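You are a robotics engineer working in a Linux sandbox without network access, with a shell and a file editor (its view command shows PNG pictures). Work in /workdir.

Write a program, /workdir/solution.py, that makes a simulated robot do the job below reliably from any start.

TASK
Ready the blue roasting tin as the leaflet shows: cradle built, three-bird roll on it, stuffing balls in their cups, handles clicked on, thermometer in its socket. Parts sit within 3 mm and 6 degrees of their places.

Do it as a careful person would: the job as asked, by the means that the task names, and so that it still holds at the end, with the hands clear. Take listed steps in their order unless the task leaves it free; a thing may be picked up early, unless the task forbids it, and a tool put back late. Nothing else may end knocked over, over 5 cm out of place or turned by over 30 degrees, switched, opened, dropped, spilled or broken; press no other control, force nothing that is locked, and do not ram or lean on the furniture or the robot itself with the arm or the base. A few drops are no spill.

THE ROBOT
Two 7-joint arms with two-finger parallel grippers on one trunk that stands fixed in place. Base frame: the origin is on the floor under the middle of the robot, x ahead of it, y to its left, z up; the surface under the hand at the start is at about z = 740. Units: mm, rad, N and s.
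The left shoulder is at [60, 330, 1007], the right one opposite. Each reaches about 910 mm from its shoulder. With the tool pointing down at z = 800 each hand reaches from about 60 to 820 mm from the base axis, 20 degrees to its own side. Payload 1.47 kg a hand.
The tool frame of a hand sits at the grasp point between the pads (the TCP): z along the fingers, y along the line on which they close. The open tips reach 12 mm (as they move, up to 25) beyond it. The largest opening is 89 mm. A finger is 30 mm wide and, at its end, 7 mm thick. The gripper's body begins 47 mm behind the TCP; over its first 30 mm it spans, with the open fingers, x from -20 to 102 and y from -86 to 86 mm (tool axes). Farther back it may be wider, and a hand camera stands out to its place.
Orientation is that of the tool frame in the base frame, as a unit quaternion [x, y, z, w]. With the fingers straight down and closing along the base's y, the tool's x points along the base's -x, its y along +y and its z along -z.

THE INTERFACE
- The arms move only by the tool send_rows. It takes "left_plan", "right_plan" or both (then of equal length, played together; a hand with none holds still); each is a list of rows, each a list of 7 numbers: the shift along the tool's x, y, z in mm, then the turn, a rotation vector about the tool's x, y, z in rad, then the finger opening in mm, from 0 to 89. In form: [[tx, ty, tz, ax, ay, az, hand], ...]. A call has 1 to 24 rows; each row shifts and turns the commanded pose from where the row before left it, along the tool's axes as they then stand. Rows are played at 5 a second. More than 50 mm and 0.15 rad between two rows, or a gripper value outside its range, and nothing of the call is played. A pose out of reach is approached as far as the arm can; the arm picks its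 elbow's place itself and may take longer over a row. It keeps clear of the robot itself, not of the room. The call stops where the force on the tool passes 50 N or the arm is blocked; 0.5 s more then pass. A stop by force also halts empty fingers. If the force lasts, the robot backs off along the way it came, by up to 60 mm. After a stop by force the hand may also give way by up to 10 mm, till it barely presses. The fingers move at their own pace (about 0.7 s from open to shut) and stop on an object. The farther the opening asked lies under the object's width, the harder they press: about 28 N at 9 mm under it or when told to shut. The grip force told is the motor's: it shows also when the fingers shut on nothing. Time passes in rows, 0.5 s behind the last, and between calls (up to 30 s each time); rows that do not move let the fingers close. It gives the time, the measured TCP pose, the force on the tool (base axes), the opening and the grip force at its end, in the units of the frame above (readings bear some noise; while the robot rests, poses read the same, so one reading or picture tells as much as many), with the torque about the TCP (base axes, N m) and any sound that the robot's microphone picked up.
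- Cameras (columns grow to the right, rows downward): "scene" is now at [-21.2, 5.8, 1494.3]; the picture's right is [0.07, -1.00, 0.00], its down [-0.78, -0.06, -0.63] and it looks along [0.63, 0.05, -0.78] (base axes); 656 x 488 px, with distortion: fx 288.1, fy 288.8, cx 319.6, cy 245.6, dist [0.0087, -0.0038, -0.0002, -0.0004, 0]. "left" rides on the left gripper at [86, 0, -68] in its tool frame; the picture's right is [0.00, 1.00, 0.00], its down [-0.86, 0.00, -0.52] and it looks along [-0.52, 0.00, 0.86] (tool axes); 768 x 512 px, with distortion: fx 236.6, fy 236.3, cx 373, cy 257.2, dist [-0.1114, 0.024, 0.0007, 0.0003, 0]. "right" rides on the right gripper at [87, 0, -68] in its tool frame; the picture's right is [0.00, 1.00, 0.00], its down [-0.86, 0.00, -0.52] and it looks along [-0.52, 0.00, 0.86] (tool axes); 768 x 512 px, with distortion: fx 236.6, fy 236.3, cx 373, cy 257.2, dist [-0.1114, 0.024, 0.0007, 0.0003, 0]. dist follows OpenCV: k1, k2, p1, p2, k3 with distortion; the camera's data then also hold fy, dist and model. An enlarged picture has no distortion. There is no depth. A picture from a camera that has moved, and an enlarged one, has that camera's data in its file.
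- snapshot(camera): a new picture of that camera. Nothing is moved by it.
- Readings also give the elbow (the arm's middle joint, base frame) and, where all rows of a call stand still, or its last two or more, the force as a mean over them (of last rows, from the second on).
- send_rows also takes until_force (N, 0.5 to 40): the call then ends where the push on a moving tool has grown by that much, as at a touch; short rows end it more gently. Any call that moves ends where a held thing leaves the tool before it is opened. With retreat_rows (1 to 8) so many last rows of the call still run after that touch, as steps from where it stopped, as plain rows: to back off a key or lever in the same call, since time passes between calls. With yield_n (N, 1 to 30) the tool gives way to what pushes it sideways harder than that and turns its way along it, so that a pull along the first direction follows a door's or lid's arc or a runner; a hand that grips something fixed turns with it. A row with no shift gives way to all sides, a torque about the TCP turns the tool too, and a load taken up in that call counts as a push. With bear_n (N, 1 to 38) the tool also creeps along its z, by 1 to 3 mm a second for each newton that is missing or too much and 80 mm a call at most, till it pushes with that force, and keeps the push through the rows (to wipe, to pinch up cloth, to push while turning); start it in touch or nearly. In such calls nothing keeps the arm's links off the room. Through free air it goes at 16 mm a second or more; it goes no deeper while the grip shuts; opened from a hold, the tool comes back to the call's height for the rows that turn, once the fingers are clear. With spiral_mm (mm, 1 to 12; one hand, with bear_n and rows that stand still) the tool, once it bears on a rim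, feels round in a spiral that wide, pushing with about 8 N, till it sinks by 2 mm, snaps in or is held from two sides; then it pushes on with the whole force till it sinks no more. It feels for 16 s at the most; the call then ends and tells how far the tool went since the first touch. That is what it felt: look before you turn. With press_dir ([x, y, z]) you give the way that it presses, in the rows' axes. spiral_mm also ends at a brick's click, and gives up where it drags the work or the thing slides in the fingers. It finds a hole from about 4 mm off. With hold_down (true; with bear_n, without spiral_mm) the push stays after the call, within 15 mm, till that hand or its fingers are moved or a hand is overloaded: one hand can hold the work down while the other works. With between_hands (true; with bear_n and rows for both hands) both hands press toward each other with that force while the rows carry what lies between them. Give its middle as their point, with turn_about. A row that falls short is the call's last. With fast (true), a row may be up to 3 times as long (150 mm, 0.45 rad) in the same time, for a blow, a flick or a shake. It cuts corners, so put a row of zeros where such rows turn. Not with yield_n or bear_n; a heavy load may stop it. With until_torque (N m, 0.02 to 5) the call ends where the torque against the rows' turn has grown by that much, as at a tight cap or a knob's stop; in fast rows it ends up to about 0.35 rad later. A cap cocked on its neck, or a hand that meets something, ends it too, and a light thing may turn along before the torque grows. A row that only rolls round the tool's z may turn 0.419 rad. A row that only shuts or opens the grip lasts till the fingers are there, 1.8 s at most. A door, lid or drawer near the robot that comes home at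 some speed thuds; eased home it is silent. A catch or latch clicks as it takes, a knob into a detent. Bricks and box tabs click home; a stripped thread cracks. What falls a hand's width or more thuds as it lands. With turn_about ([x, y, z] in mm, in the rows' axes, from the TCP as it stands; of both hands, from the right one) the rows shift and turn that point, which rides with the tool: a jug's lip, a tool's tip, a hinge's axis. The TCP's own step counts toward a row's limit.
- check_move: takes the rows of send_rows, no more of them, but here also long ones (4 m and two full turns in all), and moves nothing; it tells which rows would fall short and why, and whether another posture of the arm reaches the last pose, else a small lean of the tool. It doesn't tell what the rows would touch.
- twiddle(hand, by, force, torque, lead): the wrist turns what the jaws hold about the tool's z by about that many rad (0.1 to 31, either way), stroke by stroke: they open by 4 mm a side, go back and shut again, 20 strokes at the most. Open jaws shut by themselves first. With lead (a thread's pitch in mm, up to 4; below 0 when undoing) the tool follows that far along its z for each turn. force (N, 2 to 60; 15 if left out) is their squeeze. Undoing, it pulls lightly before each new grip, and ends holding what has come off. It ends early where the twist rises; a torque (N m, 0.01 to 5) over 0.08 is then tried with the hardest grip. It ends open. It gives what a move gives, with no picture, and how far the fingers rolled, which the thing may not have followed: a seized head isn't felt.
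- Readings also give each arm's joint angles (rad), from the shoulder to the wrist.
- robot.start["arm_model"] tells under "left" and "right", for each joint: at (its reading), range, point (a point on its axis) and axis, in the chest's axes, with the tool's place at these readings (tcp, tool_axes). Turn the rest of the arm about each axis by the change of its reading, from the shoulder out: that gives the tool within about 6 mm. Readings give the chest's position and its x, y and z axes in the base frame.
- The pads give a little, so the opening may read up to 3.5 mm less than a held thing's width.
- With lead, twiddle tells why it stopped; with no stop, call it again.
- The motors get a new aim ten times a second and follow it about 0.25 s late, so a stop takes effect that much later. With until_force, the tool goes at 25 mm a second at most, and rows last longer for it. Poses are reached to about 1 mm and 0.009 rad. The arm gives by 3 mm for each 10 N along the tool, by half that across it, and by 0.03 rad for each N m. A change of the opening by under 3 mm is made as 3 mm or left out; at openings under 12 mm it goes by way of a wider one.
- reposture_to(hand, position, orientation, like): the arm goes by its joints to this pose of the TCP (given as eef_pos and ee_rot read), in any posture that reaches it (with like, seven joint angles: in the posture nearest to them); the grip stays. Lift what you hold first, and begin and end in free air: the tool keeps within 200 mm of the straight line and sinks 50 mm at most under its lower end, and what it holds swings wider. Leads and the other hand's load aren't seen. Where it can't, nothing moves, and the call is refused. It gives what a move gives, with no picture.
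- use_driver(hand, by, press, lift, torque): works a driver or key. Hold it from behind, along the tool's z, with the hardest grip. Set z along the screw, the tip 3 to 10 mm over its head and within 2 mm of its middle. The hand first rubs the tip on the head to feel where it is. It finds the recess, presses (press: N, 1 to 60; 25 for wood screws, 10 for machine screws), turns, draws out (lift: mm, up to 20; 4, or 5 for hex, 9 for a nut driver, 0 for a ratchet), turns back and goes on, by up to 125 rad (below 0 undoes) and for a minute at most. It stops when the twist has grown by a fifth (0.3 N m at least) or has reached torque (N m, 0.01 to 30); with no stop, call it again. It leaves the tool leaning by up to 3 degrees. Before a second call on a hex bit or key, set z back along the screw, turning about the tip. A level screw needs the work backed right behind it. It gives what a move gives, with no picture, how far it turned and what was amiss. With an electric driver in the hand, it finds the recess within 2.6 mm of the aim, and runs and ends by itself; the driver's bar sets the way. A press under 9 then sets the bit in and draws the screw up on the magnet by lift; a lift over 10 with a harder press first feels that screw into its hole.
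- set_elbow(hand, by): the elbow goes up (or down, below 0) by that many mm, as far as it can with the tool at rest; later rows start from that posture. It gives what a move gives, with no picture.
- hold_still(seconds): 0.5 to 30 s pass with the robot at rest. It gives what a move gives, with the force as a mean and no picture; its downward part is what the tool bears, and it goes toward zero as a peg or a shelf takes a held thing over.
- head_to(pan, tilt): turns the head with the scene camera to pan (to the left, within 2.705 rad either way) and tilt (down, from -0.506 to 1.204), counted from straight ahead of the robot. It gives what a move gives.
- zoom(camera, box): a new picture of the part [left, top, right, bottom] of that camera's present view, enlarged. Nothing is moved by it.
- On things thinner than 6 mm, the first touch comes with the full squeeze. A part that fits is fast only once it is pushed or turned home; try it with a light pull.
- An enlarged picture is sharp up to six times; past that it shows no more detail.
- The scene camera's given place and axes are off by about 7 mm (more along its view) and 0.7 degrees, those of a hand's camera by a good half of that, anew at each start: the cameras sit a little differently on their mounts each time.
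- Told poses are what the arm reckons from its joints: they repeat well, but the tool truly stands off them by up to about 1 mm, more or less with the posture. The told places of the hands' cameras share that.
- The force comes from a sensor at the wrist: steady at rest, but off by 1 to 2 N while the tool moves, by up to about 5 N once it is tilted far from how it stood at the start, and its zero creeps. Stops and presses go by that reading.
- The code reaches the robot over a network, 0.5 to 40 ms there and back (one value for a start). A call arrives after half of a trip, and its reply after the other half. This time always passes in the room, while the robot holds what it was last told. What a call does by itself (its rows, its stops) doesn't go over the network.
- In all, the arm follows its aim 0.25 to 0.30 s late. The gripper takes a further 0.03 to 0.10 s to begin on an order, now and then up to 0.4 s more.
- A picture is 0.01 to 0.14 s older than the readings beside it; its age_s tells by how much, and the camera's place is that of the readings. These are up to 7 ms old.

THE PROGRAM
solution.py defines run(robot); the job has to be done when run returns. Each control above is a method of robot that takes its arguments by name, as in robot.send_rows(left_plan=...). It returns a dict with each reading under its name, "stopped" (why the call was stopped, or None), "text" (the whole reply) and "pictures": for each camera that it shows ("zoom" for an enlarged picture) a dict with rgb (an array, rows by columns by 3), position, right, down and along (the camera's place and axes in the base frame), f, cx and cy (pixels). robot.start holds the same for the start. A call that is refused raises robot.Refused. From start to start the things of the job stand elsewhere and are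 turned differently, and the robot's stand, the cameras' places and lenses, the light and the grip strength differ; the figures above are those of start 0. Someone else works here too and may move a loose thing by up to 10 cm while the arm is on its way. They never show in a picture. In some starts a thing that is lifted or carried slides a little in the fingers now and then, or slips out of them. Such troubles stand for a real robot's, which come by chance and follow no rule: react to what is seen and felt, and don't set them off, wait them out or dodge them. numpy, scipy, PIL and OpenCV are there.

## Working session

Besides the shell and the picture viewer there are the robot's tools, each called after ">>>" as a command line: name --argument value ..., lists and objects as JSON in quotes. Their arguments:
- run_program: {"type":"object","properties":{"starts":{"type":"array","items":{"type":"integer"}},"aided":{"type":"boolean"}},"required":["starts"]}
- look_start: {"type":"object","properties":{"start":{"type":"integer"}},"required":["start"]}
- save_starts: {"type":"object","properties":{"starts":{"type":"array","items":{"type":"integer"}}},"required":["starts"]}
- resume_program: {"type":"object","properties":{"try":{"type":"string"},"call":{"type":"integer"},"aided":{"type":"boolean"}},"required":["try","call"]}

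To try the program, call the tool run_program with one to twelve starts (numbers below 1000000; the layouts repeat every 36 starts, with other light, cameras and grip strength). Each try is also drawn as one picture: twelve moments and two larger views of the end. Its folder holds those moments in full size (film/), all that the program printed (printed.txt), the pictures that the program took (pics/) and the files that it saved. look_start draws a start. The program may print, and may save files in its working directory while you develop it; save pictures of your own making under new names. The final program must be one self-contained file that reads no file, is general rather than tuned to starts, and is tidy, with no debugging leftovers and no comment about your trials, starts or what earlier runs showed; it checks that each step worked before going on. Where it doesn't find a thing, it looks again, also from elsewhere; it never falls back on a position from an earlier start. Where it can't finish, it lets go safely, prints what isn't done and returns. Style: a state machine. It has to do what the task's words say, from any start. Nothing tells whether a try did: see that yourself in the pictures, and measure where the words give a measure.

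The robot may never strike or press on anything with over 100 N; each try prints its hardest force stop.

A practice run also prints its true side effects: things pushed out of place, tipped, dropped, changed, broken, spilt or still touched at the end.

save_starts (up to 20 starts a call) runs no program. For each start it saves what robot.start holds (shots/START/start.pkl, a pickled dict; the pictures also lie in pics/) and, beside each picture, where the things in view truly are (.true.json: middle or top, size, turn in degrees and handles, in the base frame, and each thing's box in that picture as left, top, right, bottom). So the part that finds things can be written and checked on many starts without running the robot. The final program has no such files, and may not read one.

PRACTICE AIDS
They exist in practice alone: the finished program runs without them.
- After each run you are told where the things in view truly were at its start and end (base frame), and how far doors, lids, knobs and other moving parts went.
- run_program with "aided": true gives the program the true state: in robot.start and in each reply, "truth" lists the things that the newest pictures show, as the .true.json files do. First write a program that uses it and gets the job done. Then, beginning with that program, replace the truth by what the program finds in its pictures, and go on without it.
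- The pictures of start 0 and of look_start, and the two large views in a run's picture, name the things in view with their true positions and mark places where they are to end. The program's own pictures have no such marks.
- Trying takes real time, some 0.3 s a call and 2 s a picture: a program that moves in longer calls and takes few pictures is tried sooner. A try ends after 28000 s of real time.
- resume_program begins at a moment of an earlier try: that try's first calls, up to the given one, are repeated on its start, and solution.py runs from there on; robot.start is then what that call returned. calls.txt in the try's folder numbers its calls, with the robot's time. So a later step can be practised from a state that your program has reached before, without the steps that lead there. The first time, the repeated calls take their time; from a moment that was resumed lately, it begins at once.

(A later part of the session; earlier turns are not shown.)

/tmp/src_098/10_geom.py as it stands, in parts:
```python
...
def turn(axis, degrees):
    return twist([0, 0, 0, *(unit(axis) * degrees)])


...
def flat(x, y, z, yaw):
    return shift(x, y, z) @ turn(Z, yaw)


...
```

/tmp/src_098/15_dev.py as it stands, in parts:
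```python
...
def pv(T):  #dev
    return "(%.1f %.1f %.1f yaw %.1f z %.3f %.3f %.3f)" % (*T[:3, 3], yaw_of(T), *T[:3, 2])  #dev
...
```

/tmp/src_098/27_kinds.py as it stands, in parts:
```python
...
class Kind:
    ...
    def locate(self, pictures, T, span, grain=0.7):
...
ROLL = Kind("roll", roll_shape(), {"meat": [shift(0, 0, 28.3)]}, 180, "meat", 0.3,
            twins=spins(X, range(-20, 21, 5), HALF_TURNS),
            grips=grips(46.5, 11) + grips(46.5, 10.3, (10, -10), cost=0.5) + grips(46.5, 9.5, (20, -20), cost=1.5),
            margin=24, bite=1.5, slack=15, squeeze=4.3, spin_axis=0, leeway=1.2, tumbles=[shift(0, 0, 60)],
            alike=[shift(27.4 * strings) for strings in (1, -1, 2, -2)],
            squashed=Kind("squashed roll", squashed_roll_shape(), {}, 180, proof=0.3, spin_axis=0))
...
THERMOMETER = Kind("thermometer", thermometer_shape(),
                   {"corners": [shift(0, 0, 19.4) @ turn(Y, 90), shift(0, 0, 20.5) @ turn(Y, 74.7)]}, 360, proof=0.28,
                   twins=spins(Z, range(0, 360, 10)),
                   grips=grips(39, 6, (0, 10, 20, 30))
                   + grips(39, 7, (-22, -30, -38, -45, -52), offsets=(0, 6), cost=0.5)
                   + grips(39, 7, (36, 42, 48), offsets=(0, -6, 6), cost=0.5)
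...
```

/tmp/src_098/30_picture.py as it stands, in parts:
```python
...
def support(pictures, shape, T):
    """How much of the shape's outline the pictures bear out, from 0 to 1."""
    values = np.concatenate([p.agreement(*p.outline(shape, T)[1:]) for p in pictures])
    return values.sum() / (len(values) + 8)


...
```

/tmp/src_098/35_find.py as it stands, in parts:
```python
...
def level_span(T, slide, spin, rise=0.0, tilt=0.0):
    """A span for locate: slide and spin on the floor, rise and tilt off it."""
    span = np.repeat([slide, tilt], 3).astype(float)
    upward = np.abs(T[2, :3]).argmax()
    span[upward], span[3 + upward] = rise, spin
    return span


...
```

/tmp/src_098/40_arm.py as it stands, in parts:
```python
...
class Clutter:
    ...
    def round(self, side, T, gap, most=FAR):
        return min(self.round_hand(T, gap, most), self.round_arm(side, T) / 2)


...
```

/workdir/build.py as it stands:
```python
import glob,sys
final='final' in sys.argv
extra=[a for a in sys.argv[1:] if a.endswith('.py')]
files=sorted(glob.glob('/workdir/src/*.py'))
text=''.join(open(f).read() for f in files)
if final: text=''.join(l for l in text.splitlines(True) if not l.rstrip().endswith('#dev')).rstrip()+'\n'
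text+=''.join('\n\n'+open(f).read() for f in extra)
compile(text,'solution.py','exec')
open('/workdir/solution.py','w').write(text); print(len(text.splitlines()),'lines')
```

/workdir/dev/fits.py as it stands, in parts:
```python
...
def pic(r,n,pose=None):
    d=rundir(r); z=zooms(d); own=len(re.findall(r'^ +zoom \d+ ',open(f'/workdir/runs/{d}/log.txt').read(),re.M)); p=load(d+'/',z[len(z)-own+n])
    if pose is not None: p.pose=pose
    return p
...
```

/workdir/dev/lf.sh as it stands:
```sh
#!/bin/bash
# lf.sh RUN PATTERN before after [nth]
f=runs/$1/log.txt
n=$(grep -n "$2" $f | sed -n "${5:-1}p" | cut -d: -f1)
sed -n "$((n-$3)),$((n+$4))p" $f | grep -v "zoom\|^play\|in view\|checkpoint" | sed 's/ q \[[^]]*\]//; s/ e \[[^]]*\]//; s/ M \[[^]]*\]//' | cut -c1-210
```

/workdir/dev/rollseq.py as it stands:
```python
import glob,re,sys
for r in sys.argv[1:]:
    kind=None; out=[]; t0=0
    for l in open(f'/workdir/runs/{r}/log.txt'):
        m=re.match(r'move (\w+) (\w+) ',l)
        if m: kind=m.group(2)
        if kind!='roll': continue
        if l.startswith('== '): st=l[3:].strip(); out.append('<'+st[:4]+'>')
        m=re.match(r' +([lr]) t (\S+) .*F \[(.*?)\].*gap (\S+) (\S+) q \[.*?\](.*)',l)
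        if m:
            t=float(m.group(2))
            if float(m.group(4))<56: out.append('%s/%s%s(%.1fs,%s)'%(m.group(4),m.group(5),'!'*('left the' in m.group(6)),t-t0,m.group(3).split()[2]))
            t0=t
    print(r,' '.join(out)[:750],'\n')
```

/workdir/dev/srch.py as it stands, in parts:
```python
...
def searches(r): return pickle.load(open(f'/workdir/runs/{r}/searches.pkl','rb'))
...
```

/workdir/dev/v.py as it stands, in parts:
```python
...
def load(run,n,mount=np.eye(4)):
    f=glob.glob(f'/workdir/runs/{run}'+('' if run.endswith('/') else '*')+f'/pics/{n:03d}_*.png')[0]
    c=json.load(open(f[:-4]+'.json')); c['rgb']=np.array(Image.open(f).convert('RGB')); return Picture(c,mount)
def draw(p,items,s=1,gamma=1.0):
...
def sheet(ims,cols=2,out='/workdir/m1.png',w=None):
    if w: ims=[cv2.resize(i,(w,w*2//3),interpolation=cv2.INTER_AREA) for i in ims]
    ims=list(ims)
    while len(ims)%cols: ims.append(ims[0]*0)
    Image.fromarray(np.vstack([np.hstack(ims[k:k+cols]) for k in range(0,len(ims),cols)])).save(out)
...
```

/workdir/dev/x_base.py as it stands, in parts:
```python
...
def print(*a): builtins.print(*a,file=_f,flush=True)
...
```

```bash
cd /workdir && cat > dev/t182.py <<'EOF'
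import sys; sys.path.insert(0,'/workdir/dev')
from fits import *
S=pickle.load(open('/workdir/runs/098_start182/searches.pkl','rb'))
for s in S:
    if s[2][0][0]==103: break
ps=[pic('098_start182',n,pose) for n,pose,tool,fing in s[2]]
T=flat(611.8,-160.9,784.9,90)@turn(Y,-10.5)
print(T[:3,2])
T,p=ROLL.locate(ps,T,level_span(T,7,6,7,12)); print(pv(T),p,[support([q],ROLL.shape,T) for q in ps])
T2,p2=ROLL.squashed.locate(ps,T,level_span(T,7,6,7,12)); print(pv(T2),p2)
sheet([draw(q,[(ROLL.shape,T)],1.3) for q in ps[:2]],2)
EOF
python3 dev/t182.py; grep -h "^placed roll" -B1 runs/098_*/log.txt | grep -o "proof.*" | tr '\n' ' '
```

```text
[-0.   -0.18  0.98]
(611.8 -160.8 785.1 yaw 90.0 z 0.000 -0.182 0.983) 0.3981947491470965 [np.float64(0.3915004926206867), np.float64(0.4022220606402059), np.float64(0.3864606373274753)]
(615.7 -161.7 787.2 yaw 89.6 z 0.000 -0.169 0.986) 0.5840389744173584
proof 0.6 proof 0.51 proof 0.53 proof 0.73 proof 0.65 proof 0.52 proof 0.64 proof 0.57 proof 0.6 proof 0.64 proof 0.59 proof 0.67 proof 0.71 proof 0.58 proof 0.6 proof 0.7 proof 0.58 proof 0.62 proof 0.72 proof 0.72 proof 0.76 proof 0.66 proof 0.57 proof 0.64 proof 0.64 proof 0.4 proof 0.55 proof 0.44 proof 0.55 proof 0.47 proof 0.65 proof 0.67 proof 0.68 proof 0.72 
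```

View /workdir/m1.png

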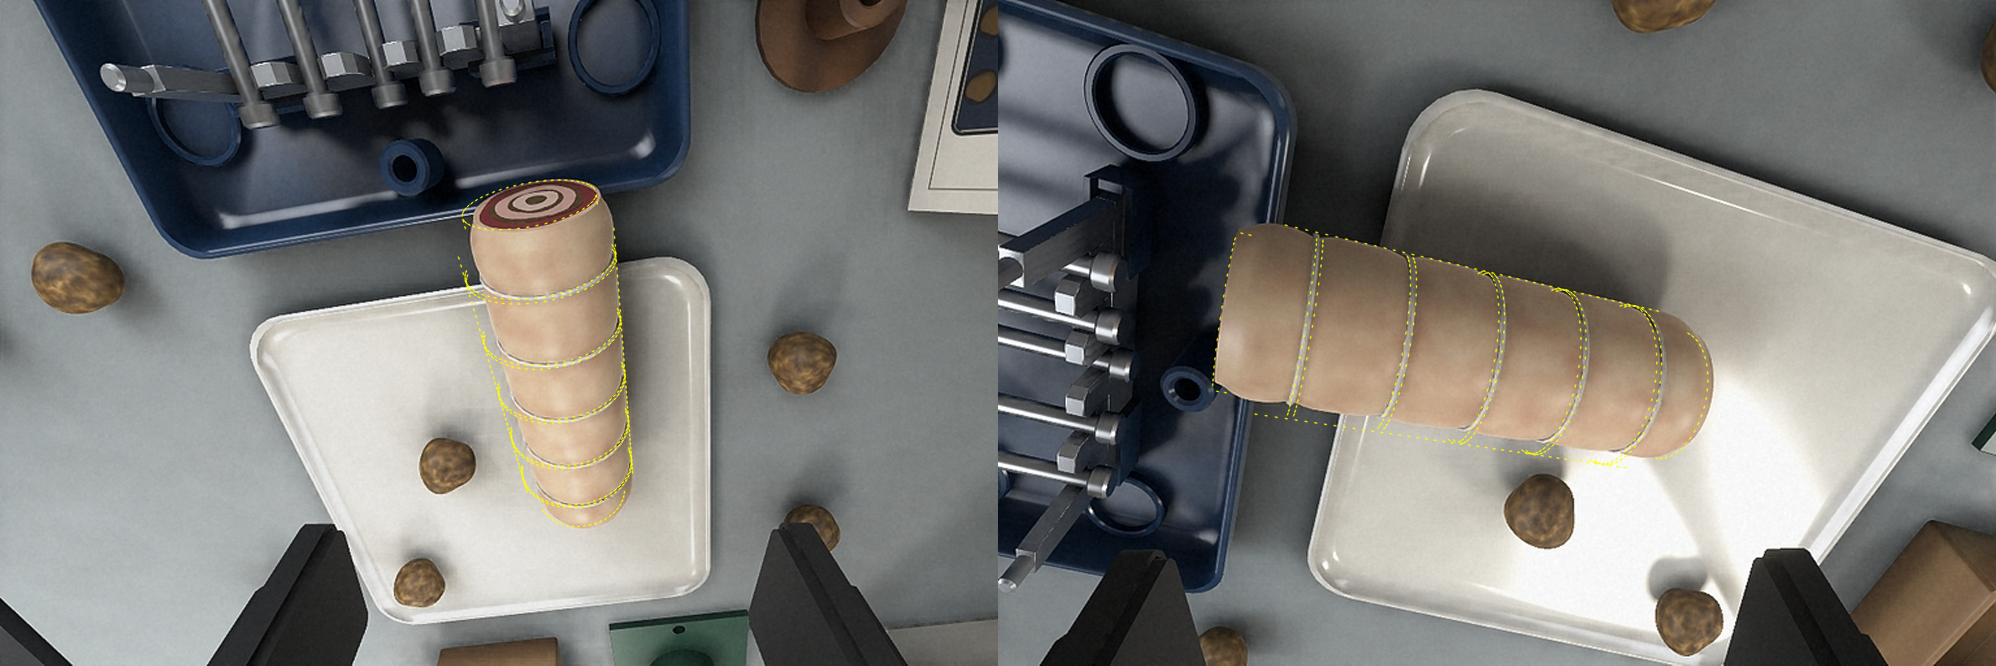

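```bash
cd /workdir && for f in $(grep -l "LOST roll" runs/0[4-9]*_start*/printed.txt); do d=$(dirname $f); echo "== $d: $(grep -c 'LOST roll' $f) $(grep -h Stopped $f | cut -c1-80)"; python3 dev/rollseq.py $(basename $d) | cut -c1-330; grep -h "strays roll" $d/log.txt | head -3 | grep -o "', 0\.[0-9]*" | tr '\n' ' '; echo; done 2>&1 | head -70; ls runs/098_start182 | grep -v "state\|pkl"
```

```text
== runs/042_start14: 2 Stopped because a roll is not in sight. Not in place: 1 x roll, 8 x ball, 2 x ha
042_start14 <AIM> 15.9/0.1(489.4s,-0.2) 15.9/0.1(1.7s,0.) <GRAS> 45.9/2.8!(2.2s,0.1) 45.6/1.9(0.7s,0.) 49.2/1.8(1.4s,-0.4) 45.9/9.5!(1.4s,0.1) 45.6/8.2!(1.2s,0.) <LIFT> 43.5/3.4!(2.3s,-4.1) <RECO> 42.3/0.0(3.2s,0.4) <SURV> 42.3/0.0(3.9s,0.) 42.3/0.1(3.0s,0.1) 42.3/0.0(1.8s,0.3) <CARR> 42.3/0.1(3.3s,0.1) 42.3/0.1(3.2s,0.3) 42.3/0


== runs/042_start6: 1 Stopped because the ball can't be brought to its place. Not in place: 1 x ball, 
042_start6 <AIM> 16.1/0.0(672.4s,0.1) 16.1/0.0(1.8s,0.5) <GRAS> 47.2/6.2(1.2s,2.4) 47.2/5.6(0.8s,2.7) <LIFT> 44.9/0.0!(2.1s,0.5) <RECO> 44.9/0.1(2.4s,0.1) <INSP> 44.9/0.0(3.1s,-0.1) 44.9/0.1(2.0s,0.1) <CHOO> <SEAR> <CHOO> <CONF> <CHOO> <CONF> <CHOO> <AIM> <GRAS> 47.2/6.2(1.0s,2.5) 47.2/5.5(0.8s,2.5) <LIFT> 46.8/4.8(1.9s,-3.9) <C

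', 0.58 ', 0.45 ', 0.62 ', 0.48 ', 0.43 
== runs/053_start24: 1 
053_start24 <AIM> <GRAS> 46.9/8.5(1.7s,3.7) 46.9/9.2(0.7s,3.6) <LIFT> 44.0/0.1!(2.2s,0.6) 44.0/0.1!(0.5s,0.5) <RECO> 44.0/0.1(2.3s,0.9) 44.0/0.1(0.7s,0.7) <INSP> 44.0/0.0(2.6s,0.7) 44.0/0.0(2.6s,0.7) 44.0/0.1(1.9s,0.6) <CHOO> <SEAR> <CHOO> <CONF> <CHOO> <SEAR> <CHOO> <CONF> <CHOO> <AIM> <GRAS> 47.5/6.6(0.9s,2.4) 46.9/6.5(0.7s,2.

', 0.48 ', 0.56 ', 0.41 ', 0.41 
== runs/060_start32: 1 
060_start32 <AIM> 16.1/0.1(461.9s,-0.3) 16.1/0.0(1.8s,-0.5) <GRAS> 47.2/6.3(1.1s,2.1) 47.2/5.9(0.8s,2.3) <LIFT> 46.9/5.0(1.9s,-4.2) <CARR> 46.9/4.6(4.3s,-4.3) 44.8/0.2!(1.5s,-0.2) <RECO> 44.8/0.0(0.8s,-0.1) <INSP> 44.8/0.1(2.0s,-0.2) 44.8/0.1(2.0s,-0.1) <CHOO> <SEAR> <CHOO> <CONF> <CHOO> <CONF> <CHOO> <AIM> 16.1/0.0(1.8s,-0.8) <

', 0.46 ', 0.31 ', 0.56 ', 0.38 
== runs/064_start71: 3 Stopped because the roll didn't come up. Not in place: 1 x roll, 8 x ball, 2 x h
064_start71 <AIM> <GRAS> 46.4/7.4(1.5s,2.3) 46.4/7.5(0.8s,2.4) <LIFT> 44.9/0.1!(2.6s,0.2) 44.9/0.0(0.8s,0.1) <RECO> 44.9/0.0(2.5s,0.3) 44.9/0.1(0.8s,0.) <INSP> 44.9/0.1(2.5s,-0.2) 44.9/0.1(2.6s,0.1) 44.9/0.2(2.1s,-0.1) <CHOO> <SEAR> <CHOO> <CONF> <CHOO> <CONF> <CHOO> <AIM> <GRAS> 46.4/4.7(1.2s,1.3) 46.4/4.0(0.8s,0.8) 48.8/0.0(1.

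', 0.47 ', 0.36 ', 0.5 ', 0.37 
== runs/073_start119: 1 Stopped because the roll can't be brought to its place. Not in place: 1 x roll, 
073_start119 <AIM> 16.0/0.0(581.7s,0.3) 16.0/0.0(1.7s,0.3) <GRAS> 47.2/5.6(0.9s,1.7) 47.2/5.2(0.8s,2.) <LIFT> 46.8/5.2(1.9s,-3.9) <CARR> 47.2/5.3(3.6s,-1.6) 46.8/5.6(3.2s,-3.2) <CARR> 46.8/5.1(4.5s,-4.6) 51.9/21.4(4.6s,20.5) <RECO> 44.5/1.5!(2.3s,-2.1) <SURV> 44.1/0.0(3.1s,-0.9) 44.1/0.1(3.0s,-0.7) 44.1/0.0(1.9s,-0.5) <CARR> 44.

', 0.4 ', 0.4 ', 0.33 ', 0.32 ', 0.35 ', 0.28 ', 0.35 ', 0.31 
== runs/075_start178: 2 Stopped because a roll is not in sight. Not in place: 1 x roll, 8 x ball, 2 x ha
075_start178 <AIM> 15.8/0.0(540.9s,0.) 15.8/0.1(2.6s,0.2) <GRAS> 47.9/2.5!(2.0s,0.1) 43.9/2.5(1.6s,-2.9) 44.3/2.2!(1.4s,-1.3) 44.3/2.8(0.8s,-0.4) 49.3/1.9(1.2s,0.2) 43.2/3.5(1.6s,0.7) 43.2/3.9(0.8s,0.9) 47.9/1.8(1.0s,-0.1) 42.8/3.9(1.5s,0.3) 42.8/3.6(0.9s,0.2) 46.8/2.4(0.7s,-0.2) 43.2/2.3!(1.8s,0.2) 43.6/5.4!(1.3s,0.1) 42.5/2.4(

', 0.27 ', 0.26 
== runs/098_start182: 3 Stopped because the roll isn't where it was. Not in place: 1 x roll, 8 x ball, 2
098_start182 <AIM> 16.0/0.0(466.7s,-0.2) 16.0/0.0(2.4s,-0.3) <GRAS> 47.2/6.4(0.9s,2.5) 46.8/5.9(1.3s,2.9) <LIFT> 46.5/4.9(1.8s,-4.) <CARR> 44.5/0.2!(3.6s,-0.2) <RECO> 44.5/0.0(0.8s,0.1) <INSP> 44.5/0.0(2.8s,0.2) 44.5/0.0(2.0s,0.2) <CHOO> <SEAR> <CHOO> <CONF> <CHOO> <SEAR> <CHOO> <CONF> <CHOO> <CONF> <CHOO> <RECO> <SURV> <CHOO> <

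', 0.34 ', 0.27 ', 0.23 ', 0.4 ', 0.38 ', 0.36 
calls.txt
film
film.png
log.txt
pics
printed.txt
solution.py
```

```bash
cd /workdir && cat dev/mkresume.py | head -30; cat dev/e_none.py; grep -n "checkpoint" runs/098_start182/log.txt | awk -F: '$1>800 && $1<1130' | head -20
```

```text
import sys,glob,pickle,base64,zlib,subprocess
# mkresume.py RUN STATE [extra.py ...] : builds solution.py that resumes from that checkpoint
d=sorted(glob.glob(f'/workdir/runs/{sys.argv[1]}*'))[0]
raw=open(f'{d}/state{int(sys.argv[2]):03d}.pkl','rb').read()
name,call,_=pickle.loads(raw)
open('/workdir/dev/x_resume.py','w').write(f'''
import base64, zlib
def revived(robot):
    name, call, plain = pickle.loads(zlib.decompress(base64.b64decode({base64.b64encode(zlib.compress(raw))!r})))
    job = _revive(plain, {{}}, robot)
    _CALLS[2] = call
    for h in job.hands: h.note(robot.start) if h.name + "_eef_pos" in robot.start else None
    _CALLS[0] = 0
    fresh = Job.__new__(Job)
    for k, v in getattr(Job, "_defaults", {{}}).items():
        if not hasattr(job, k): setattr(job, k, v)
    return job, State[name]
def run(robot):
    job, state = revived(robot)
    if "experiment" in globals(): return experiment(job, state)
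    job.run(state)
''')
subprocess.run(['python3','/workdir/build.py','/workdir/dev/x_resume.py',*sys.argv[3:]])
print('try',d.split('/')[-1],'call',call,'state',name)
def experiment(job, state):
    return
829:checkpoint 35 call 287
834:checkpoint 36 call 288
839:checkpoint 37 call 289
848:checkpoint 38 call 293
876:checkpoint 39 call 302
898:checkpoint 40 call 312
930:checkpoint 41 call 323
952:checkpoint 42 call 333
974:checkpoint 43 call 343
977:checkpoint 44 call 343
1004:checkpoint 45 call 351
1028:checkpoint 46 call 357
1032:checkpoint 47 call 358
1062:checkpoint 48 call 366
1084:checkpoint 49 call 376
1087:checkpoint 50 call 376
1116:checkpoint 51 call 385
```

```bash
cd /workdir && python3 dev/mkresume.py 098_start182 40 dev/e_none.py
```

```text
2572 lines
try 098_start182 call 312 state CHOOSE
```

>>> resume_program --try "098_start182" --call 312

```text
start 182: the program ran to its end; ended at 558 s after 0 calls; force stops 0; side effects: roast roll broken; picture: runs/099_start182/film.png
truly, at the start (base frame, mm): blue roasting tin middle [565.0, 60.0, 758.0], turned -90.0 degrees; cradle frame middle [505.0, 301.0, 791.0], turned -86.0 degrees; cradle frame middle [509.0, 253.0, 791.0], turned -86.0 degrees; cradle rod middle [611.0, 355.0, 759.0], turned -85.0 degrees; cradle rod middle [643.0, 358.0, 759.0], turned -85.0 degrees; cradle rod middle [675.0, 361.0, 759.0], turned -85.0 degrees; cradle rod middle [707.0, 363.0, 759.0], turned -85.0 degrees; cradle rod middle [739.0, 366.0, 759.0], turned -85.0 degrees; three-bird roll middle [629.0, -240.0, 772.0], turned -90.0 degrees; stuffing ball middle [370.0, 68.0, 755.0], turned -7.0 degrees; stuffing ball middle [732.0, -185.0, 755.0], turned 10.0 degrees; stuffing ball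 middle [539.0, -215.0, 759.0], turned 94.0 degrees; stuffing ball middle [397.0, -317.0, 755.0], turned 36.0 degrees; stuffing ball middle [496.0, -306.0, 759.0], turned 38.0 degrees; stuffing ball middle [313.0, -100.0, 755.0], turned 112.0 degrees; stuffing ball middle [750.0, -302.0, 755.0], turned 52.0 degrees
truly, at the end (base frame, mm): blue roasting tin middle [565.0, 60.0, 758.0], turned -90.0 degrees; cradle frame middle [565.0, 155.0, 787.0], turned -90.0 degrees; cradle frame middle [565.0, -35.0, 787.0], turned -90.0 degrees; cradle rod middle [565.0, 60.0, 770.0], turned -90.0 degrees; cradle rod middle [586.0, 61.0, 780.0], turned -90.0 degrees; cradle rod middle [544.0, 60.0, 780.0], turned -90.0 degrees; cradle rod middle [607.0, 60.0, 786.0], turned -90.0 degrees; cradle rod middle [524.0, 60.0, 786.0], turned -90.0 degrees; three-bird roll middle [614.0, -161.0, 785.0], turned -90.0 degrees; stuffing ball middle [370.0, 68.0, 755.0], turned -7.0 degrees; stuffing ball middle [732.0, -185.0, 755.0], turned 10.0 degrees; stuffing ball middle [539.0, -215.0, 759.0], turned 94.0 degrees; stuffing ball middle [397.0, -317.0, 755.0], turned 36.0 degrees; stuffing ball middle [496.0, -306.0, 759.0], turned 38.0 degrees; stuffing ball middle [313.0, -100.0, 755.0], turned 112.0 degrees; stuffing ball middle [750.0, -302.0, 755.0], turned 52.0 degrees
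```

```bash
cd /workdir && python3 build.py && cat src/70_plan.py
```

```text
2550 lines
# ---------------------------------------------------------------- choosing grips and paths

HOVER, LEAST_ROOM = 70.0, 0.6


@dataclass(eq=False)
class Move:
    """One hand takes a thing with the tool at pick, and lets go of it with the tool at put.

    place is None where the thing is only shifted, and grip too where the fingers, open by opening, only drag it.
    stopover holds the pose on the table that the thing is shifted to, if one is planned."""

    hand: Hand
    thing: Thing
    grip: Grip
    opening: float
    pick: np.ndarray
    put: np.ndarray
    place: Place = None
    stopover: tuple = ()


def backed(T, by=HOVER):
    return T @ shift(0, 0, -by)


class Options:
    """Tool poses for one end of a move, by grip, site and twin. The room round one is checked once it is a favourite.

    The fingers open by spread beyond the grip's width, and the tool needs room to rise by lift. ease widens the arm's limits."""

    def __init__(self, hand, holds, sites, clutter_at, spread, lift=50, ease=0.0):
        self.hand, self.holds, self.clutter_at, self.spread, self.lift = hand, holds, clutter_at, spread, lift
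        self.poses = poses = sites @ np.array([grip.pose for grip in holds])[:, None, None]
        lean = np.degrees(np.arccos(np.clip(-poses[..., 2, 2], -1, 1)))
        heights = sites[..., 2, 3] - sites[..., 2, 3].min(-1, keepdims=True)
        self.costs = np.where(lean < 62, 0.03 * lean + 0.5 * heights, np.inf)
        for variants in (poses, backed(poses), raised(poses, lift)):
            able = np.isfinite(self.costs)
            self.costs[able] += strain(hand.side, variants[able], ease) / 3
        for T in hand.failures:
            self.costs += 6 * (np.abs(poses - T).max(-2) @ [25, 25, 25, 1] < 9)
        self.checked = np.zeros(self.costs.shape, bool)

    def best(self):
        return self.costs.reshape(len(self.costs), -1).min(1)

    def favourite(self, k):
        return (k, *np.unravel_index(self.costs[k].argmin(), self.costs.shape[1:]))

    def settled(self, k):
        """Whether the favourite with grip k has been checked before; checks it otherwise."""
        index = self.favourite(k)
        if self.checked[index]:
            return True
        T, clutter, shut, room = self.poses[index], self.clutter_at(index[1]), self.holds[k].width, 12.0
        wide, risen = shut + self.spread, raised(T, self.lift)
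        for pose, gap in ((T, wide), (T, shut), (backed(T, 20), wide), (backed(T), wide), (raised(T, 0.4 * self.lift), shut),
                          (risen, shut)):
            room = clutter.round_hand(pose, gap, room) if room > LEAST_ROOM else room
        for pose in (T, backed(T), risen):
            room = min(room, clutter.round_arm(self.hand.side, pose) / 2) if room > LEAST_ROOM else room
        self.costs[index] += 6 / room - 6 / 12 if room > LEAST_ROOM else np.inf
        self.checked[index] = True
        return False


def best_pair(pairs):
    """Of pairs of Options (picks and puts, one pair a hand, the first preferred) the easiest two poses with the same grip.

    Returns the hand, the grip, the site's number and the two poses; None if there are none."""
    holds = pairs[0][0].holds
    extras = np.add.outer(0.7 * np.arange(len(pairs)), [grip.cost for grip in holds])
    totals = np.array([picks.best() + puts.best() for picks, puts in pairs]) + extras
    while np.isfinite(totals.min()):
        choice, k = np.unravel_index(totals.argmin(), totals.shape)
        picks, puts = pairs[choice]
        if all(options.settled(k) for options in sorted((puts, picks), key=lambda options: options.costs.size)):
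            pick = picks.favourite(k)
            return picks.hand, holds[k], pick[1], picks.poses[pick], puts.poses[puts.favourite(k)]
        totals[choice, k] = picks.costs[k].min() + puts.costs[k].min() + extras[choice, k]
    return None


def plan_move(world, hands, things, goals, rough=False):
    """The easiest way to take one of the things to one of the goal poses, or None."""
    kind = things[0].kind
    holds = [grip for grip in kind.grips if rough or not grip.rough]
    starts = np.array([thing.pose for thing in things])[:, None] @ np.array(kind.twins)
    round_thing = functools.cache(lambda k: world.clutter(things[k]))
    round_goal = world.clutter(things[0] if len(things) == 1 else None)
    found = best_pair([(Options(hand, holds, starts, round_thing, kind.margin),
                        Options(hand, holds, np.array(goals)[None], lambda _: round_goal, kind.slack)) for hand in hands])
    if found is None:
        return None
    hand, grip, site, pick, put = found
    return Move(hand, things[site], grip, grip.width + kind.margin, pick, put, stopover=(put @ inverse(grip.pose),))


def plan_put(world, hand, width, goals):
    """The best of the goal poses for the thing that the hand holds, or None."""
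    held, clutter = world.held, world.clutter()
    puts = Options(hand, [Grip(inverse(held.pose), width)], np.array(goals)[None], lambda _: clutter, held.kind.slack,
                   ease=0.08)
    while np.isfinite(puts.best()[0]):
        if puts.settled(0):
            return goals[puts.favourite(0)[2]]
    return None


def seats(world, place):
    """All the poses in which a part may be let go of at its place."""
    twins = place.kind.twins
    if place.kind is BALL:
        twins = [raised(T, by) for T in spins(Z, (90, 98, 82), HALF_TURNS) for by in (0, 5, 9)]
    return world.tin.pose @ raised(place.pose, place.drop) @ np.array(twins)


def free_spots(world, without=None):
    """Spots on the free table in front of the robot, the handiest first."""
    xs, ys = np.arange(max(world.bounds()[0][0] + 60, 300), 640, 20), np.arange(-300, 400, 20)
    spots = np.array([spot for spot in itertools.product(xs, ys) if world.floor((*spot, 0)) == TABLE])
    spots = spots[cKDTree(world.clutter(without).points[:, :2]).query(spots)[0] > 45]
    return spots[np.argsort(np.linalg.norm((spots - [400, 0]) * [1, 1.3], axis=1))]


def rest_spots(world, thing, lay, count=14):
    """Poses in which the thing could be laid down on the free table in that way."""
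    kind, low = thing.kind, world.bounds()[0]
    taken, chosen, poses = cKDTree(world.clutter(thing).points[:, :2]), [], []
    yaws = np.arange(0, 360 if lay[2, 2] < 0.9 else kind.period or 1, 30)
    for spot in free_spots(world, thing):
        if len(chosen) < count and all(np.linalg.norm(spot - other) > 50 for other in chosen):
            turned = [flat(*spot, TABLE, yaw) @ lay for yaw in yaws]
            turned = [T for T in turned if taken.query(carry(T, kind.shape.skin[::5])[:, :2])[0].min() > 25
                      and carry(T, kind.shape.skin)[:, 0].min() > low[0] + 25]
            chosen, poses = chosen + [spot] * bool(turned), poses + turned
    return poses


def plan_relay(world, hands, things, goals):
    """A move to a spot on the table from which the goals are reached: at once, or by way of the kind's earlier lays.

    The spots that best suit the move onward are tried first, then those that best suit the move there."""
    kind, twins = things[0].kind, np.array(things[0].kind.twins)
    for remove, lay in enumerate(kind.lays):
        stops, reached = [Thing(kind, T) for T in rest_spots(world, things[0], lay)], []
        for onward_first in [True] * 4 + [False] * 3:
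            if not (stops and len(goals)):
                break
            if onward_first:
                onward = plan_move(world, world.hands, stops, goals, rough=remove > 0)
                move = onward and plan_move(world, hands, things, onward.thing.pose @ twins, rough=True)
                stop = onward and onward.thing
            else:
                move = plan_move(world, hands, things, np.concatenate([stop.pose @ twins for stop in stops]), rough=True)
                stop = move and min(stops, key=lambda stop: np.abs(stop.pose @ twins - move.stopover[0]).max((1, 2)).min())
                onward = move and plan_move(world, world.hands, [stop], goals, rough=remove > 0)
            if move and onward:
                return move
            if not stop:
                break
            reached += list(stop.pose @ twins) if onward else []
            stops.remove(stop)
        goals = reached
    return None


@functools.cache
def hooks():
    """Poses of the shut fingers just behind a handle, down at the floor or only over its upper edge.

    The origin is on the floor, and x points into the handle's side."""
    outline, poses = Shape(1.5), []
    for (low, high), k in itertools.product(finger_boxes(0)[:3], (1, -1)):
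        outline.box(low * [1, k, 1], high * [1, k, 1], edges=True)
    for lean, bearing, yaw in itertools.product((5, 16, 27, 36, 44, 51), range(0, 360, 30), range(0, 360, 30)):
        T = tool_pose((0, 0, 0), yaw, lean * turn(Z, bearing)[:2, 0])
        for height, play in ((2.5, 3), (9, 1.5)):
            points = carry(T, outline.points)
            lowest = points[:, 2].min()
            points = points[points[:, 2] < lowest + 16 - height]
            front = points[points[:, 0] > points[:, 0].max() - 1.5]
            if front[:, 2].min() < lowest + 3 or np.ptp(points[:, 0]) < 50:
                pose = shift(-play - points[:, 0].max(), -front[:, 1].mean(), height - lowest) @ T
                poses.append(Grip(pose, 0, 0.05 * (20 - np.ptp(front[:, 1])) + 0.03 * np.ptp(points[:, 0]) + 0.2 * height))
    return poses


def pushed(thing, contact, step):
    """Where a thing on the floor goes when a point of it is pushed along by a short step."""
    lever = contact - thing.pose[:3, 3]
    spread = thing.kind.shape.skin.var(0).sum()
    angle = np.degrees(np.cross(lever, step)[2] / (spread + lever[:2] @ lever[:2]))
    return Thing(thing.kind, flat(*contact + step, angle) @ shift(*-contact) @ thing.pose)


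def shoves(world, thing):
    """For each place at a handle's sides and ends: its pose, the poses to which it could be pushed, and what each gains."""
    clutter, spot = world.clutter(thing), free_spots(world)[0]
    base = flat(*thing.pose[:2, 3], world.floor(thing.pose[:3, 3]), yaw_of(thing.pose))
    faces = [flat(along, -9, 0, 90) for along in (0, 25, -25, 52, -52)] + [shift(-66)]
    least, tall = min(clutter.gap_to(thing.skin) - 0.5, 4), cKDTree(clutter.tall[:, :2])

    def remoteness(thing):
        headroom = min(tall.query(thing.pose[:2, 3])[0], 70)
        return np.linalg.norm(thing.skin[:, :2] - spot, axis=1).mean() - 2 * min(clutter.gap_to(thing.skin), 12) - 1.5 * headroom

    for face in (base @ twin @ face for twin in HALF_TURNS for face in faces):
        ends, gains = [], []
        for skew in (0, 20, -20):
            step, moved = 10 * (face @ turn(Z, skew))[:3, 0], thing
            for count in range(1, 9):
                moved = pushed(moved, face[:3, 3] + (count - 1) * step, step)
                if clutter.gap_to(moved.skin) < least or apart(moved.pose, thing.pose)[1] > 35:
                    break
                gain = remoteness(thing) - remoteness(moved)
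                if gain > 4:
                    ends, gains = ends + [shift(*(count + 0.3) * step) @ face], gains + [gain]
        if ends:
            yield face, np.array(ends), np.array(gains)


def plan_drag(world, hands, things):
    """A move that sets the shut fingers against one of the handles and brings it toward free room, or None."""
    choices = [(thing, *shove) for thing in things for shove in shoves(world, thing)]
    for thing, face, ends, gains in sorted(choices, key=lambda choice: -choice[-1].max()):
        clutter = world.clutter(thing)
        pairs = [[Options(hand, hooks(), sites, lambda _: clutter, 0, 0) for sites in (face[None, None], ends[None])]
                 for hand in hands]
        for _, puts in pairs:
            puts.costs -= 0.08 * gains
        found = best_pair(pairs)
        if found:
            hand, _, _, pick, put = found
            if clutter.round(hand.side, (pick + put) / 2, 0) > LEAST_ROOM:
                return Move(hand, thing, None, 0, pick, put)
    return None


def plan_step(world, hands, things, place):
    """A move straight to the place, or else one that makes such a move possible."""
    goals = seats(world, place)
    move = plan_move(world, hands, things, goals)
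    if move:
        move.place, move.stopover = place, ()
    move = move or plan_relay(world, hands, things, goals)
    return move or (plan_drag(world, hands, things) if place.kind is HANDLE else None)


def within_reach(side, T):
    """T, drawn in toward the shoulder as far as the arm needs."""
    inward = unit((shoulder(side) - T[:3, 3]) * [1, 1, 0])
    poses = np.array([shift(*(inward * by)) @ T for by in range(0, 200, 10)])
    return poses[(posture(side, poses)[0][:, 3] > 0.66).argmax()]


def detours(side, A, B):
    """Ways from A to B as lists of stops: straight, then over ever higher arches, then round by chance."""
    def lifted(T, height):
        return within_reach(side, raised(T, height - T[2, 3])) if height > T[2, 3] else T

    for height in (0, 850, 875, 900, 930, 970):
        yield [A, lifted(A, height), lifted(B, height), B]
    random = np.random.default_rng(0)
    for k in range(400):
        stops = []
        for near, far in ((A, B), (B, A)):
            T = (near if random.random() < 0.7 else far).copy()
            T[:3, 3] = near[:3, 3] + (far - near)[:3, 3] * random.uniform(0, 0.5)
            scatter = (30 + k / 3) * random.normal([-0.4, -0.4 * side, 0.8], 0.7)
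            scatter[2] = max(scatter[2], min(A[2, 3], B[2, 3]) - T[2, 3])
            stops.append(within_reach(side, shift(*scatter) @ T))
        yield [A, *stops, B]


def plan_path(hand, goal, clutter, load=None):
    """Straight legs from the hand's pose to goal that keep clear, or None. load: points on what the hand holds."""
    def room(T):
        space = clutter.round(hand.side, T, max(hand.opening, hand.gap), 16)
        if load is not None:
            points = carry(T, load)
            space = min(space, clutter.gap_to(points), points[:, 2].min() - TABLE)
        return space

    def passable(path):
        if np.abs(np.diff(posture(hand.side, path)[0], axis=0)).max() > 0.6:
            return False
        if np.isinf(strain(hand.side, path[2:], 0.15)).any():
            return False
        needs = np.min([0.7 * space - 1 + 0.08 * np.linalg.norm(path[:, :3, 3] - T[:3, 3], axis=1)
                        for T, space in ends], 0)
        return all(room(path[k]) >= min(needs[k], 14) for k in np.random.default_rng(0).permutation(len(path)))

    ends = [(T, room(T)) for T in (hand.aim, goal)]
    for stops in detours(hand.side, hand.aim, goal):
        legs = [sweep(hand.side, A, B) for A, B in zip(stops, stops[1:]) if A is not B]
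        if passable(np.concatenate(legs)):
            return legs
    return None


def stretches(legs, angle):
    """The legs, cut up and grouped so that the tool turns by about angle at most in a group: the elbow drifts as it turns."""
    groups = [[]]
    for leg in legs:
        first, *others = np.array_split(leg, int(sum(apart(A, B)[1] for A, B in zip(leg, leg[1:])) / angle) + 1)
        groups[-1].append(first)
        groups += [[piece] for piece in others]
    return groups


def viewpoint(hand, clutter, point, distance, twist_by=0.0):
    """A pose from which the hand's camera sees the point, the camera's side turned by twist_by from outward."""
    outward = unit((point - shoulder(hand.side))[:2])
    yaw = np.degrees(np.arctan2(outward[1], outward[0])) + twist_by
    for farther, lean, slant in itertools.product((0, 40, 90), (0, 15, 30), (26, 13, 0)):
        T = tool_pose((0, 0, 0), yaw, outward * lean)
        ray = carry(T @ turn(Y, -slant), Z)
        T = shift(*(point - (distance + farther) * ray - carry(T, hand.camera_on_tool[:3, 3]))) @ T
        if strain(hand.side, T) < 3 and clutter.round(hand.side, T, hand.opening) > 18:
            return T
    return None
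```

```bash
cd /workdir && for s in 180 204 194 185; do echo "$s: $(grep '^move' runs/098_start$s/log.txt | awk '{print substr($2,1,1) ":" $3 ($NF=="True"?"":"*")}' | tr '\n' ' ')"; grep -c "== SEARCH" runs/098_start$s/log.txt;  grep -c "== CONFIRM" runs/098_start$s/log.txt; grep -c "== DRAG" runs/098_start$s/log.txt; done; cat runs/098_start180/printed.txt runs/098_start194/printed.txt
```

```text
180: l:frame l:frame l:rod l:rod l:rod l:rod l:rod r:roll l:ball r:ball l:ball l:ball r:ball r:ball r:ball r:ball l:handle l:handle* l:handle l:thermometer* r:thermometer 
7
12
0
204: l:frame l:frame l:rod l:rod l:rod l:rod l:rod l:rod l:roll l:ball l:ball l:ball l:ball l:ball l:ball r:ball r:ball l:handle l:handle* l:handle r:thermometer* r:thermometer 
12
6
1
194: l:frame l:frame l:rod l:rod l:rod l:rod l:rod r:roll r:ball r:ball l:ball l:ball r:ball r:ball r:ball r:ball r:handle l:handle l:thermometer* l:thermometer* l:thermometer* l:thermometer* r:thermometer 
1
3
0
185: l:frame l:frame l:rod l:rod l:rod l:rod l:rod r:roll r:ball r:ball r:ball l:ball r:ball r:ball r:ball r:ball l:handle* l:handle l:handle* l:handle* l:handle* l:thermometer* l:thermometer 
0
3
2
slid rod [ 0.8 -0.  -1.7  0.  -0.7  0. ]
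setback in GRASP the fingers met something on their way down
setback in GRASP the fingers met something on their way down
setback in GRASP the fingers met something on their way down
setback in AIM the thermometer isn't where it was
```

```bash
cd /workdir && dev/lf.sh 098_start194 "fingers met something" 28 2 | cut -c1-200; dev/lf.sh 098_start194 "fingers met something" 14 1 3 | cut -c1-200; sed -n '/def approach/,/def drag/p' src/80_job.py; grep -n "strays\|searching" runs/098_start180/log.txt | cut -c1-170 | head -40
```

```text
    l t 1033.7 [615.88 109.54 927.12] F [-0.6 -0.3  0. ] gap 28.0 0.0  
  fit tin (615.3 59.7 739.9 yaw -90.1 z -0.001 0.002 1.000) moved [ 0.13  0.28 -0.05  0.06 -0.1   0.  ] proof 0.7
  fit handle (615.4 154.9 826.7 yaw -0.4 z 0.000 0.000 1.000) moved [ 0.07  0.14  0.    0.    0.   -0.22] proof 0.75
  fit handle (615.9 154.7 827.8 yaw -0.4 z -0.003 0.022 1.000) moved [ 0.47 -0.1   1.06 -1.28 -0.2  -0.25] proof 0.75
placed handle [ 0.07  0.14  0.    0.    0.   -0.22]
== CHOOSE
move left thermometer (772.6 29.8 778.9 yaw -35.9 z 0.333 -0.017 -0.943) -> (341.8 -131.6 773.9 yaw -150.0 z 0.005 0.003 -1.000) False
== AIM
    l t 1042.7 [725.3   -6.21 837.13] F [-0.6  0.1  0. ] gap 18.8 0.1  
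    l t 1044.7 [749.3   30.89 844.43] F [-0.8 -0.1 -0.4] gap 18.8 0.0  
  fit thermometer (759.7 41.9 759.9 yaw -32.0 z -0.825 0.564 -0.037) moved [-0.41  0.27 -0.85  1.15  0.35 -0.  ] proof 0.43
  fit thermometer (759.8 41.9 759.7 yaw -32.2 z -0.842 0.537 -0.062) moved [-0.14  0.24 -0.9  -0.71  1.79  0.  ] proof 0.44
== GRASP
    l t 1051.1 [762.2   30.29 809.53] F [-0.6 -0.1 -0.1] gap 18.8 0.1  
  fit thermometer (759.4 41.8 759.9 yaw -32.0 z -0.858 0.513 -0.037) moved [-0.    0.25  0.16 -3.48 -0.    0.  ] proof 0.47
    l t 1052.9 [766.1   30.58 803.04] F [-0.7  0.2  0.9] gap 19.2 0.7 stopped in row 6 (left hand): the force on the tool changed by as much as was asked; the c 
    l t 1054.7 [748.6   30.68 844.53] F [-0.7 -0.2 -0.1] gap 18.8 0.1  
SETBACK the fingers met something on their way down
== RECOVER
    l t 1107.1 [739.02  16.22 839.99] F [-0.8 -0.1 -0.3] gap 18.8 0.0  
  fit thermometer (757.7 40.3 758.3 yaw -32.0 z -0.838 0.544 -0.038) moved [ 0.74 -0.23  0.45 -1.16  0.04  0.  ] proof 0.42
  fit thermometer (757.9 40.3 757.8 yaw -32.7 z -0.834 0.548 -0.064) moved [ 1.26 -0.4   0.29 -0.83  1.52  0.  ] proof 0.43
== GRASP
    l t 1113.1 [755.82  21.33 805.79] F [-0.8  0.   0. ] gap 18.8 0.0  
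  fit thermometer (756.9 40.6 758.3 yaw -32.0 z -0.857 0.514 -0.038) moved [-0.    0.14  0.79 -2.04 -0.   -0.  ] proof 0.42
    l t 1114.8 [759.72  21.63 801.09] F [-0.9  0.   1.9] gap 19.2 0.2 stopped in row 5 (left hand): the force on the tool changed by as much as was asked; the c 
    l t 1116.6 [738.72  16.83 838.69] F [-1.2 -0.1 -0.2] gap 18.8 0.1  
SETBACK the fingers met something on their way down
== RECOVER
    def approach(self):
        """Brings the open fingers to the move's pick pose, with a last look at the part on the way."""
        hand, move, thing = self.hand, self.move, self.move.thing
        hand.opening = move.opening
        if max(apart(hand.aim, backed(move.pick))) > 8:
            self.travel(backed(move.pick))
        hand.go(backed(move.pick, 32))
        pictures = [hand.picture(round_about(thing, 15))]
        if self.world.share_shown(pictures, thing) > 0.35:
            T = self.world.fit(pictures, thing, level_span(thing.pose, 8, 5))
            if T is None or apart(T, thing.pose)[0] > 4:
                hand.go(backed(move.pick))
                self.lose_sight_of(thing)
        if hand.feel(move.pick, 15, 4) and hand.pose[2, 3] > move.pick[2, 3] + (1.5 if move.grip else 5.5):
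            hand.go(backed(move.pick))
            raise Setback("the fingers met something on their way down")

    def drag(self):
130:searching [831.06  97.84 759.4 ] [21, 22, 23] close thermometer
131:strays thermometer [('(829.9 98.4 761.4 yaw 169.5 z 0.058 0.998 0.004)', 0.4), ('(860.8 111.0 772.6 yaw -6.5 z 0.927 -0.015 0.374)', 0.24), ('(878.2 105.1 763.6 yaw 0
152:searching [ 710.51 -139.28  759.4 ] [24, 25, 26] close thermometer
153:strays thermometer []
174:searching [835.1  -40.01 808.  ] [27, 28, 29] close thermometer
175:strays thermometer [('(887.5 -36.6 763.3 yaw 1.3 z 0.984 0.043 0.173)', 0.3), ('(887.7 -48.2 761.2 yaw 0.2 z 0.991 -0.008 0.134)', 0.28)]
196:searching [664.8   60.51 740.  ] [30, 31, 32]
201:strays thermometer [('(830.4 99.6 759.1 yaw -93.7 z 0.077 0.996 -0.053)', 0.4), ('(778.1 -127.4 758.8 yaw 15.2 z 0.962 0.106 0.251)', 0.28)]
222:searching [830.43  99.57 759.05] [33, 34, 35] close thermometer
223:strays thermometer [('(829.8 98.5 760.2 yaw -129.3 z 0.056 0.998 -0.037)', 0.44)]
244:searching [424.8  190.51 740.  ] [36, 37, 38]
247:strays thermometer []
268:searching [424.8  -69.49 740.  ] [39, 40, 41]
279:strays thermometer [('(564.5 -262.4 765.2 yaw 0.5 z -0.999 -0.016 -0.047)', 0.32), ('(575.7 -157.8 754.6 yaw 6.4 z -0.162 -0.293 -0.942)', 0.26)]
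306:searching [ 564.55 -262.4   765.19] [42, 43, 44] close thermometer
307:strays thermometer []
332:searching [664.8  340.51 740.  ] [45, 46, 47]
351:strays thermometer [('(771.4 194.3 764.1 yaw 178.6 z 0.998 -0.050 -0.046)', 0.3)]
372:searching [771.44 194.33 764.12] [48, 49, 50] close thermometer
373:strays thermometer [('(737.9 205.7 758.2 yaw 89.7 z -0.010 -0.999 -0.042)', 0.41), ('(786.2 168.4 765.6 yaw 179.9 z -1.000 0.003 0.017)', 0.25)]
398:searching [ 664.8  -219.49  740.  ] [51, 52, 53]
413:strays thermometer [('(771.0 -392.6 806.6 yaw -89.7 z 0.092 0.064 0.994)', 0.47), ('(783.9 -376.9 767.2 yaw -91.7 z -0.106 -0.926 0.362)', 0.31)]
434:searching [ 771.01 -392.64  806.63] [54, 55, 56] close thermometer
435:strays thermometer [('(782.0 -396.5 761.6 yaw 87.4 z -0.022 0.998 0.053)', 0.39), ('(722.3 -382.2 785.8 yaw -90.0 z 0.000 1.000 -0.005)', 0.37)]
456:searching [ 783.87 -376.92  767.21] [57, 58, 59] close thermometer
457:strays thermometer [('(743.6 -392.8 766.9 yaw -94.7 z 0.032 0.999 -0.037)', 0.48), ('(810.6 -420.5 763.1 yaw 10.7 z 0.990 -0.003 0.139)', 0.36)]
480:searching [834.8  190.51 740.  ] [60, 61, 62]
489:strays thermometer [('(829.7 99.0 762.4 yaw -94.9 z 0.040 0.999 -0.013)', 0.42), ('(648.8 205.9 766.9 yaw 93.9 z 0.007 -0.995 -0.098)', 0.33), ('(875.2 100.8 764.4 ya
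510:searching [829.67  98.95 762.38] [63, 64, 65] close thermometer
511:strays thermometer [('(829.8 98.7 759.7 yaw -41.4 z 0.057 0.998 -0.032)', 0.42)]
534:searching [648.85 205.89 766.88] [66, 67, 68] close thermometer
535:strays thermometer [('(640.5 202.2 770.0 yaw 90.1 z 0.002 -0.998 -0.065)', 0.25)]
556:searching [834.8  -69.49 740.  ] [69, 70, 71]
561:strays thermometer [('(830.6 97.9 758.4 yaw -152.3 z 0.064 0.997 -0.042)', 0.54), ('(796.3 -223.3 765.4 yaw 35.1 z -0.996 -0.089 -0.019)', 0.34), ('(796.5 -221.1 758.
582:searching [830.6   97.88 758.36] [72, 73, 74] close thermometer
583:strays thermometer [('(830.9 97.6 758.2 yaw -123.8 z 0.064 0.997 -0.037)', 0.64), ('(832.4 70.3 771.4 yaw -5.0 z -0.998 0.044 -0.037)', 0.36), ('(788.4 108.5 777.0 ya
```

```bash
cd /workdir && grep -n "zoom" runs/098_start194/log.txt | awk -F: -v n=$(grep -n "fingers met" runs/098_start194/log.txt | head -1 | cut -d: -f1) '$1<n && $1>n-30'; cat > dev/t180.py <<'EOF'
import sys; sys.path.insert(0,'/workdir/dev')
from fits import *
S=pickle.load(open('/workdir/runs/098_start180/searches.pkl','rb'))
ims=[]
for first in (21,72):
    s=[s for s in S if s[2][0][0]==first][0]
    ps=[pic('098_start180',n,pose) for n,pose,tool,fing in s[2]]
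    T=flat(830.5,98,759.4,86.5)@turn(Y,92)
    T,p=THERMOMETER.locate(ps,T,level_span(T,4,4,2,3)); print(pv(T),p,[round(support([q],THERMOMETER.shape,T),2) for q in ps])
    ims+=[cv2.resize(draw(q,[(THERMOMETER.shape,T)],1),(600,400),interpolation=cv2.INTER_AREA) for q in ps]
sheet(ims,3)
EOF
python3 dev/t180.py
```

```text
1678:    zoom 170 [290, 61, 695, 331]
1681:    zoom 171 [233, 62, 640, 333]
1692:    zoom 172 [156, 156, 443, 347]
1695:    zoom 173 [226, 156, 512, 346]
1701:    zoom 174 [227, 189, 519, 383]
(829.9 98.4 760.8 yaw -94.0 z 0.058 0.998 -0.005) 0.40028102073931027 [np.float64(0.37), np.float64(0.41), np.float64(0.39)]
(830.8 97.6 758.4 yaw -93.5 z 0.063 0.997 -0.035) 0.6372541975216426 [np.float64(0.63), np.float64(0.63), np.float64(0.6)]
```

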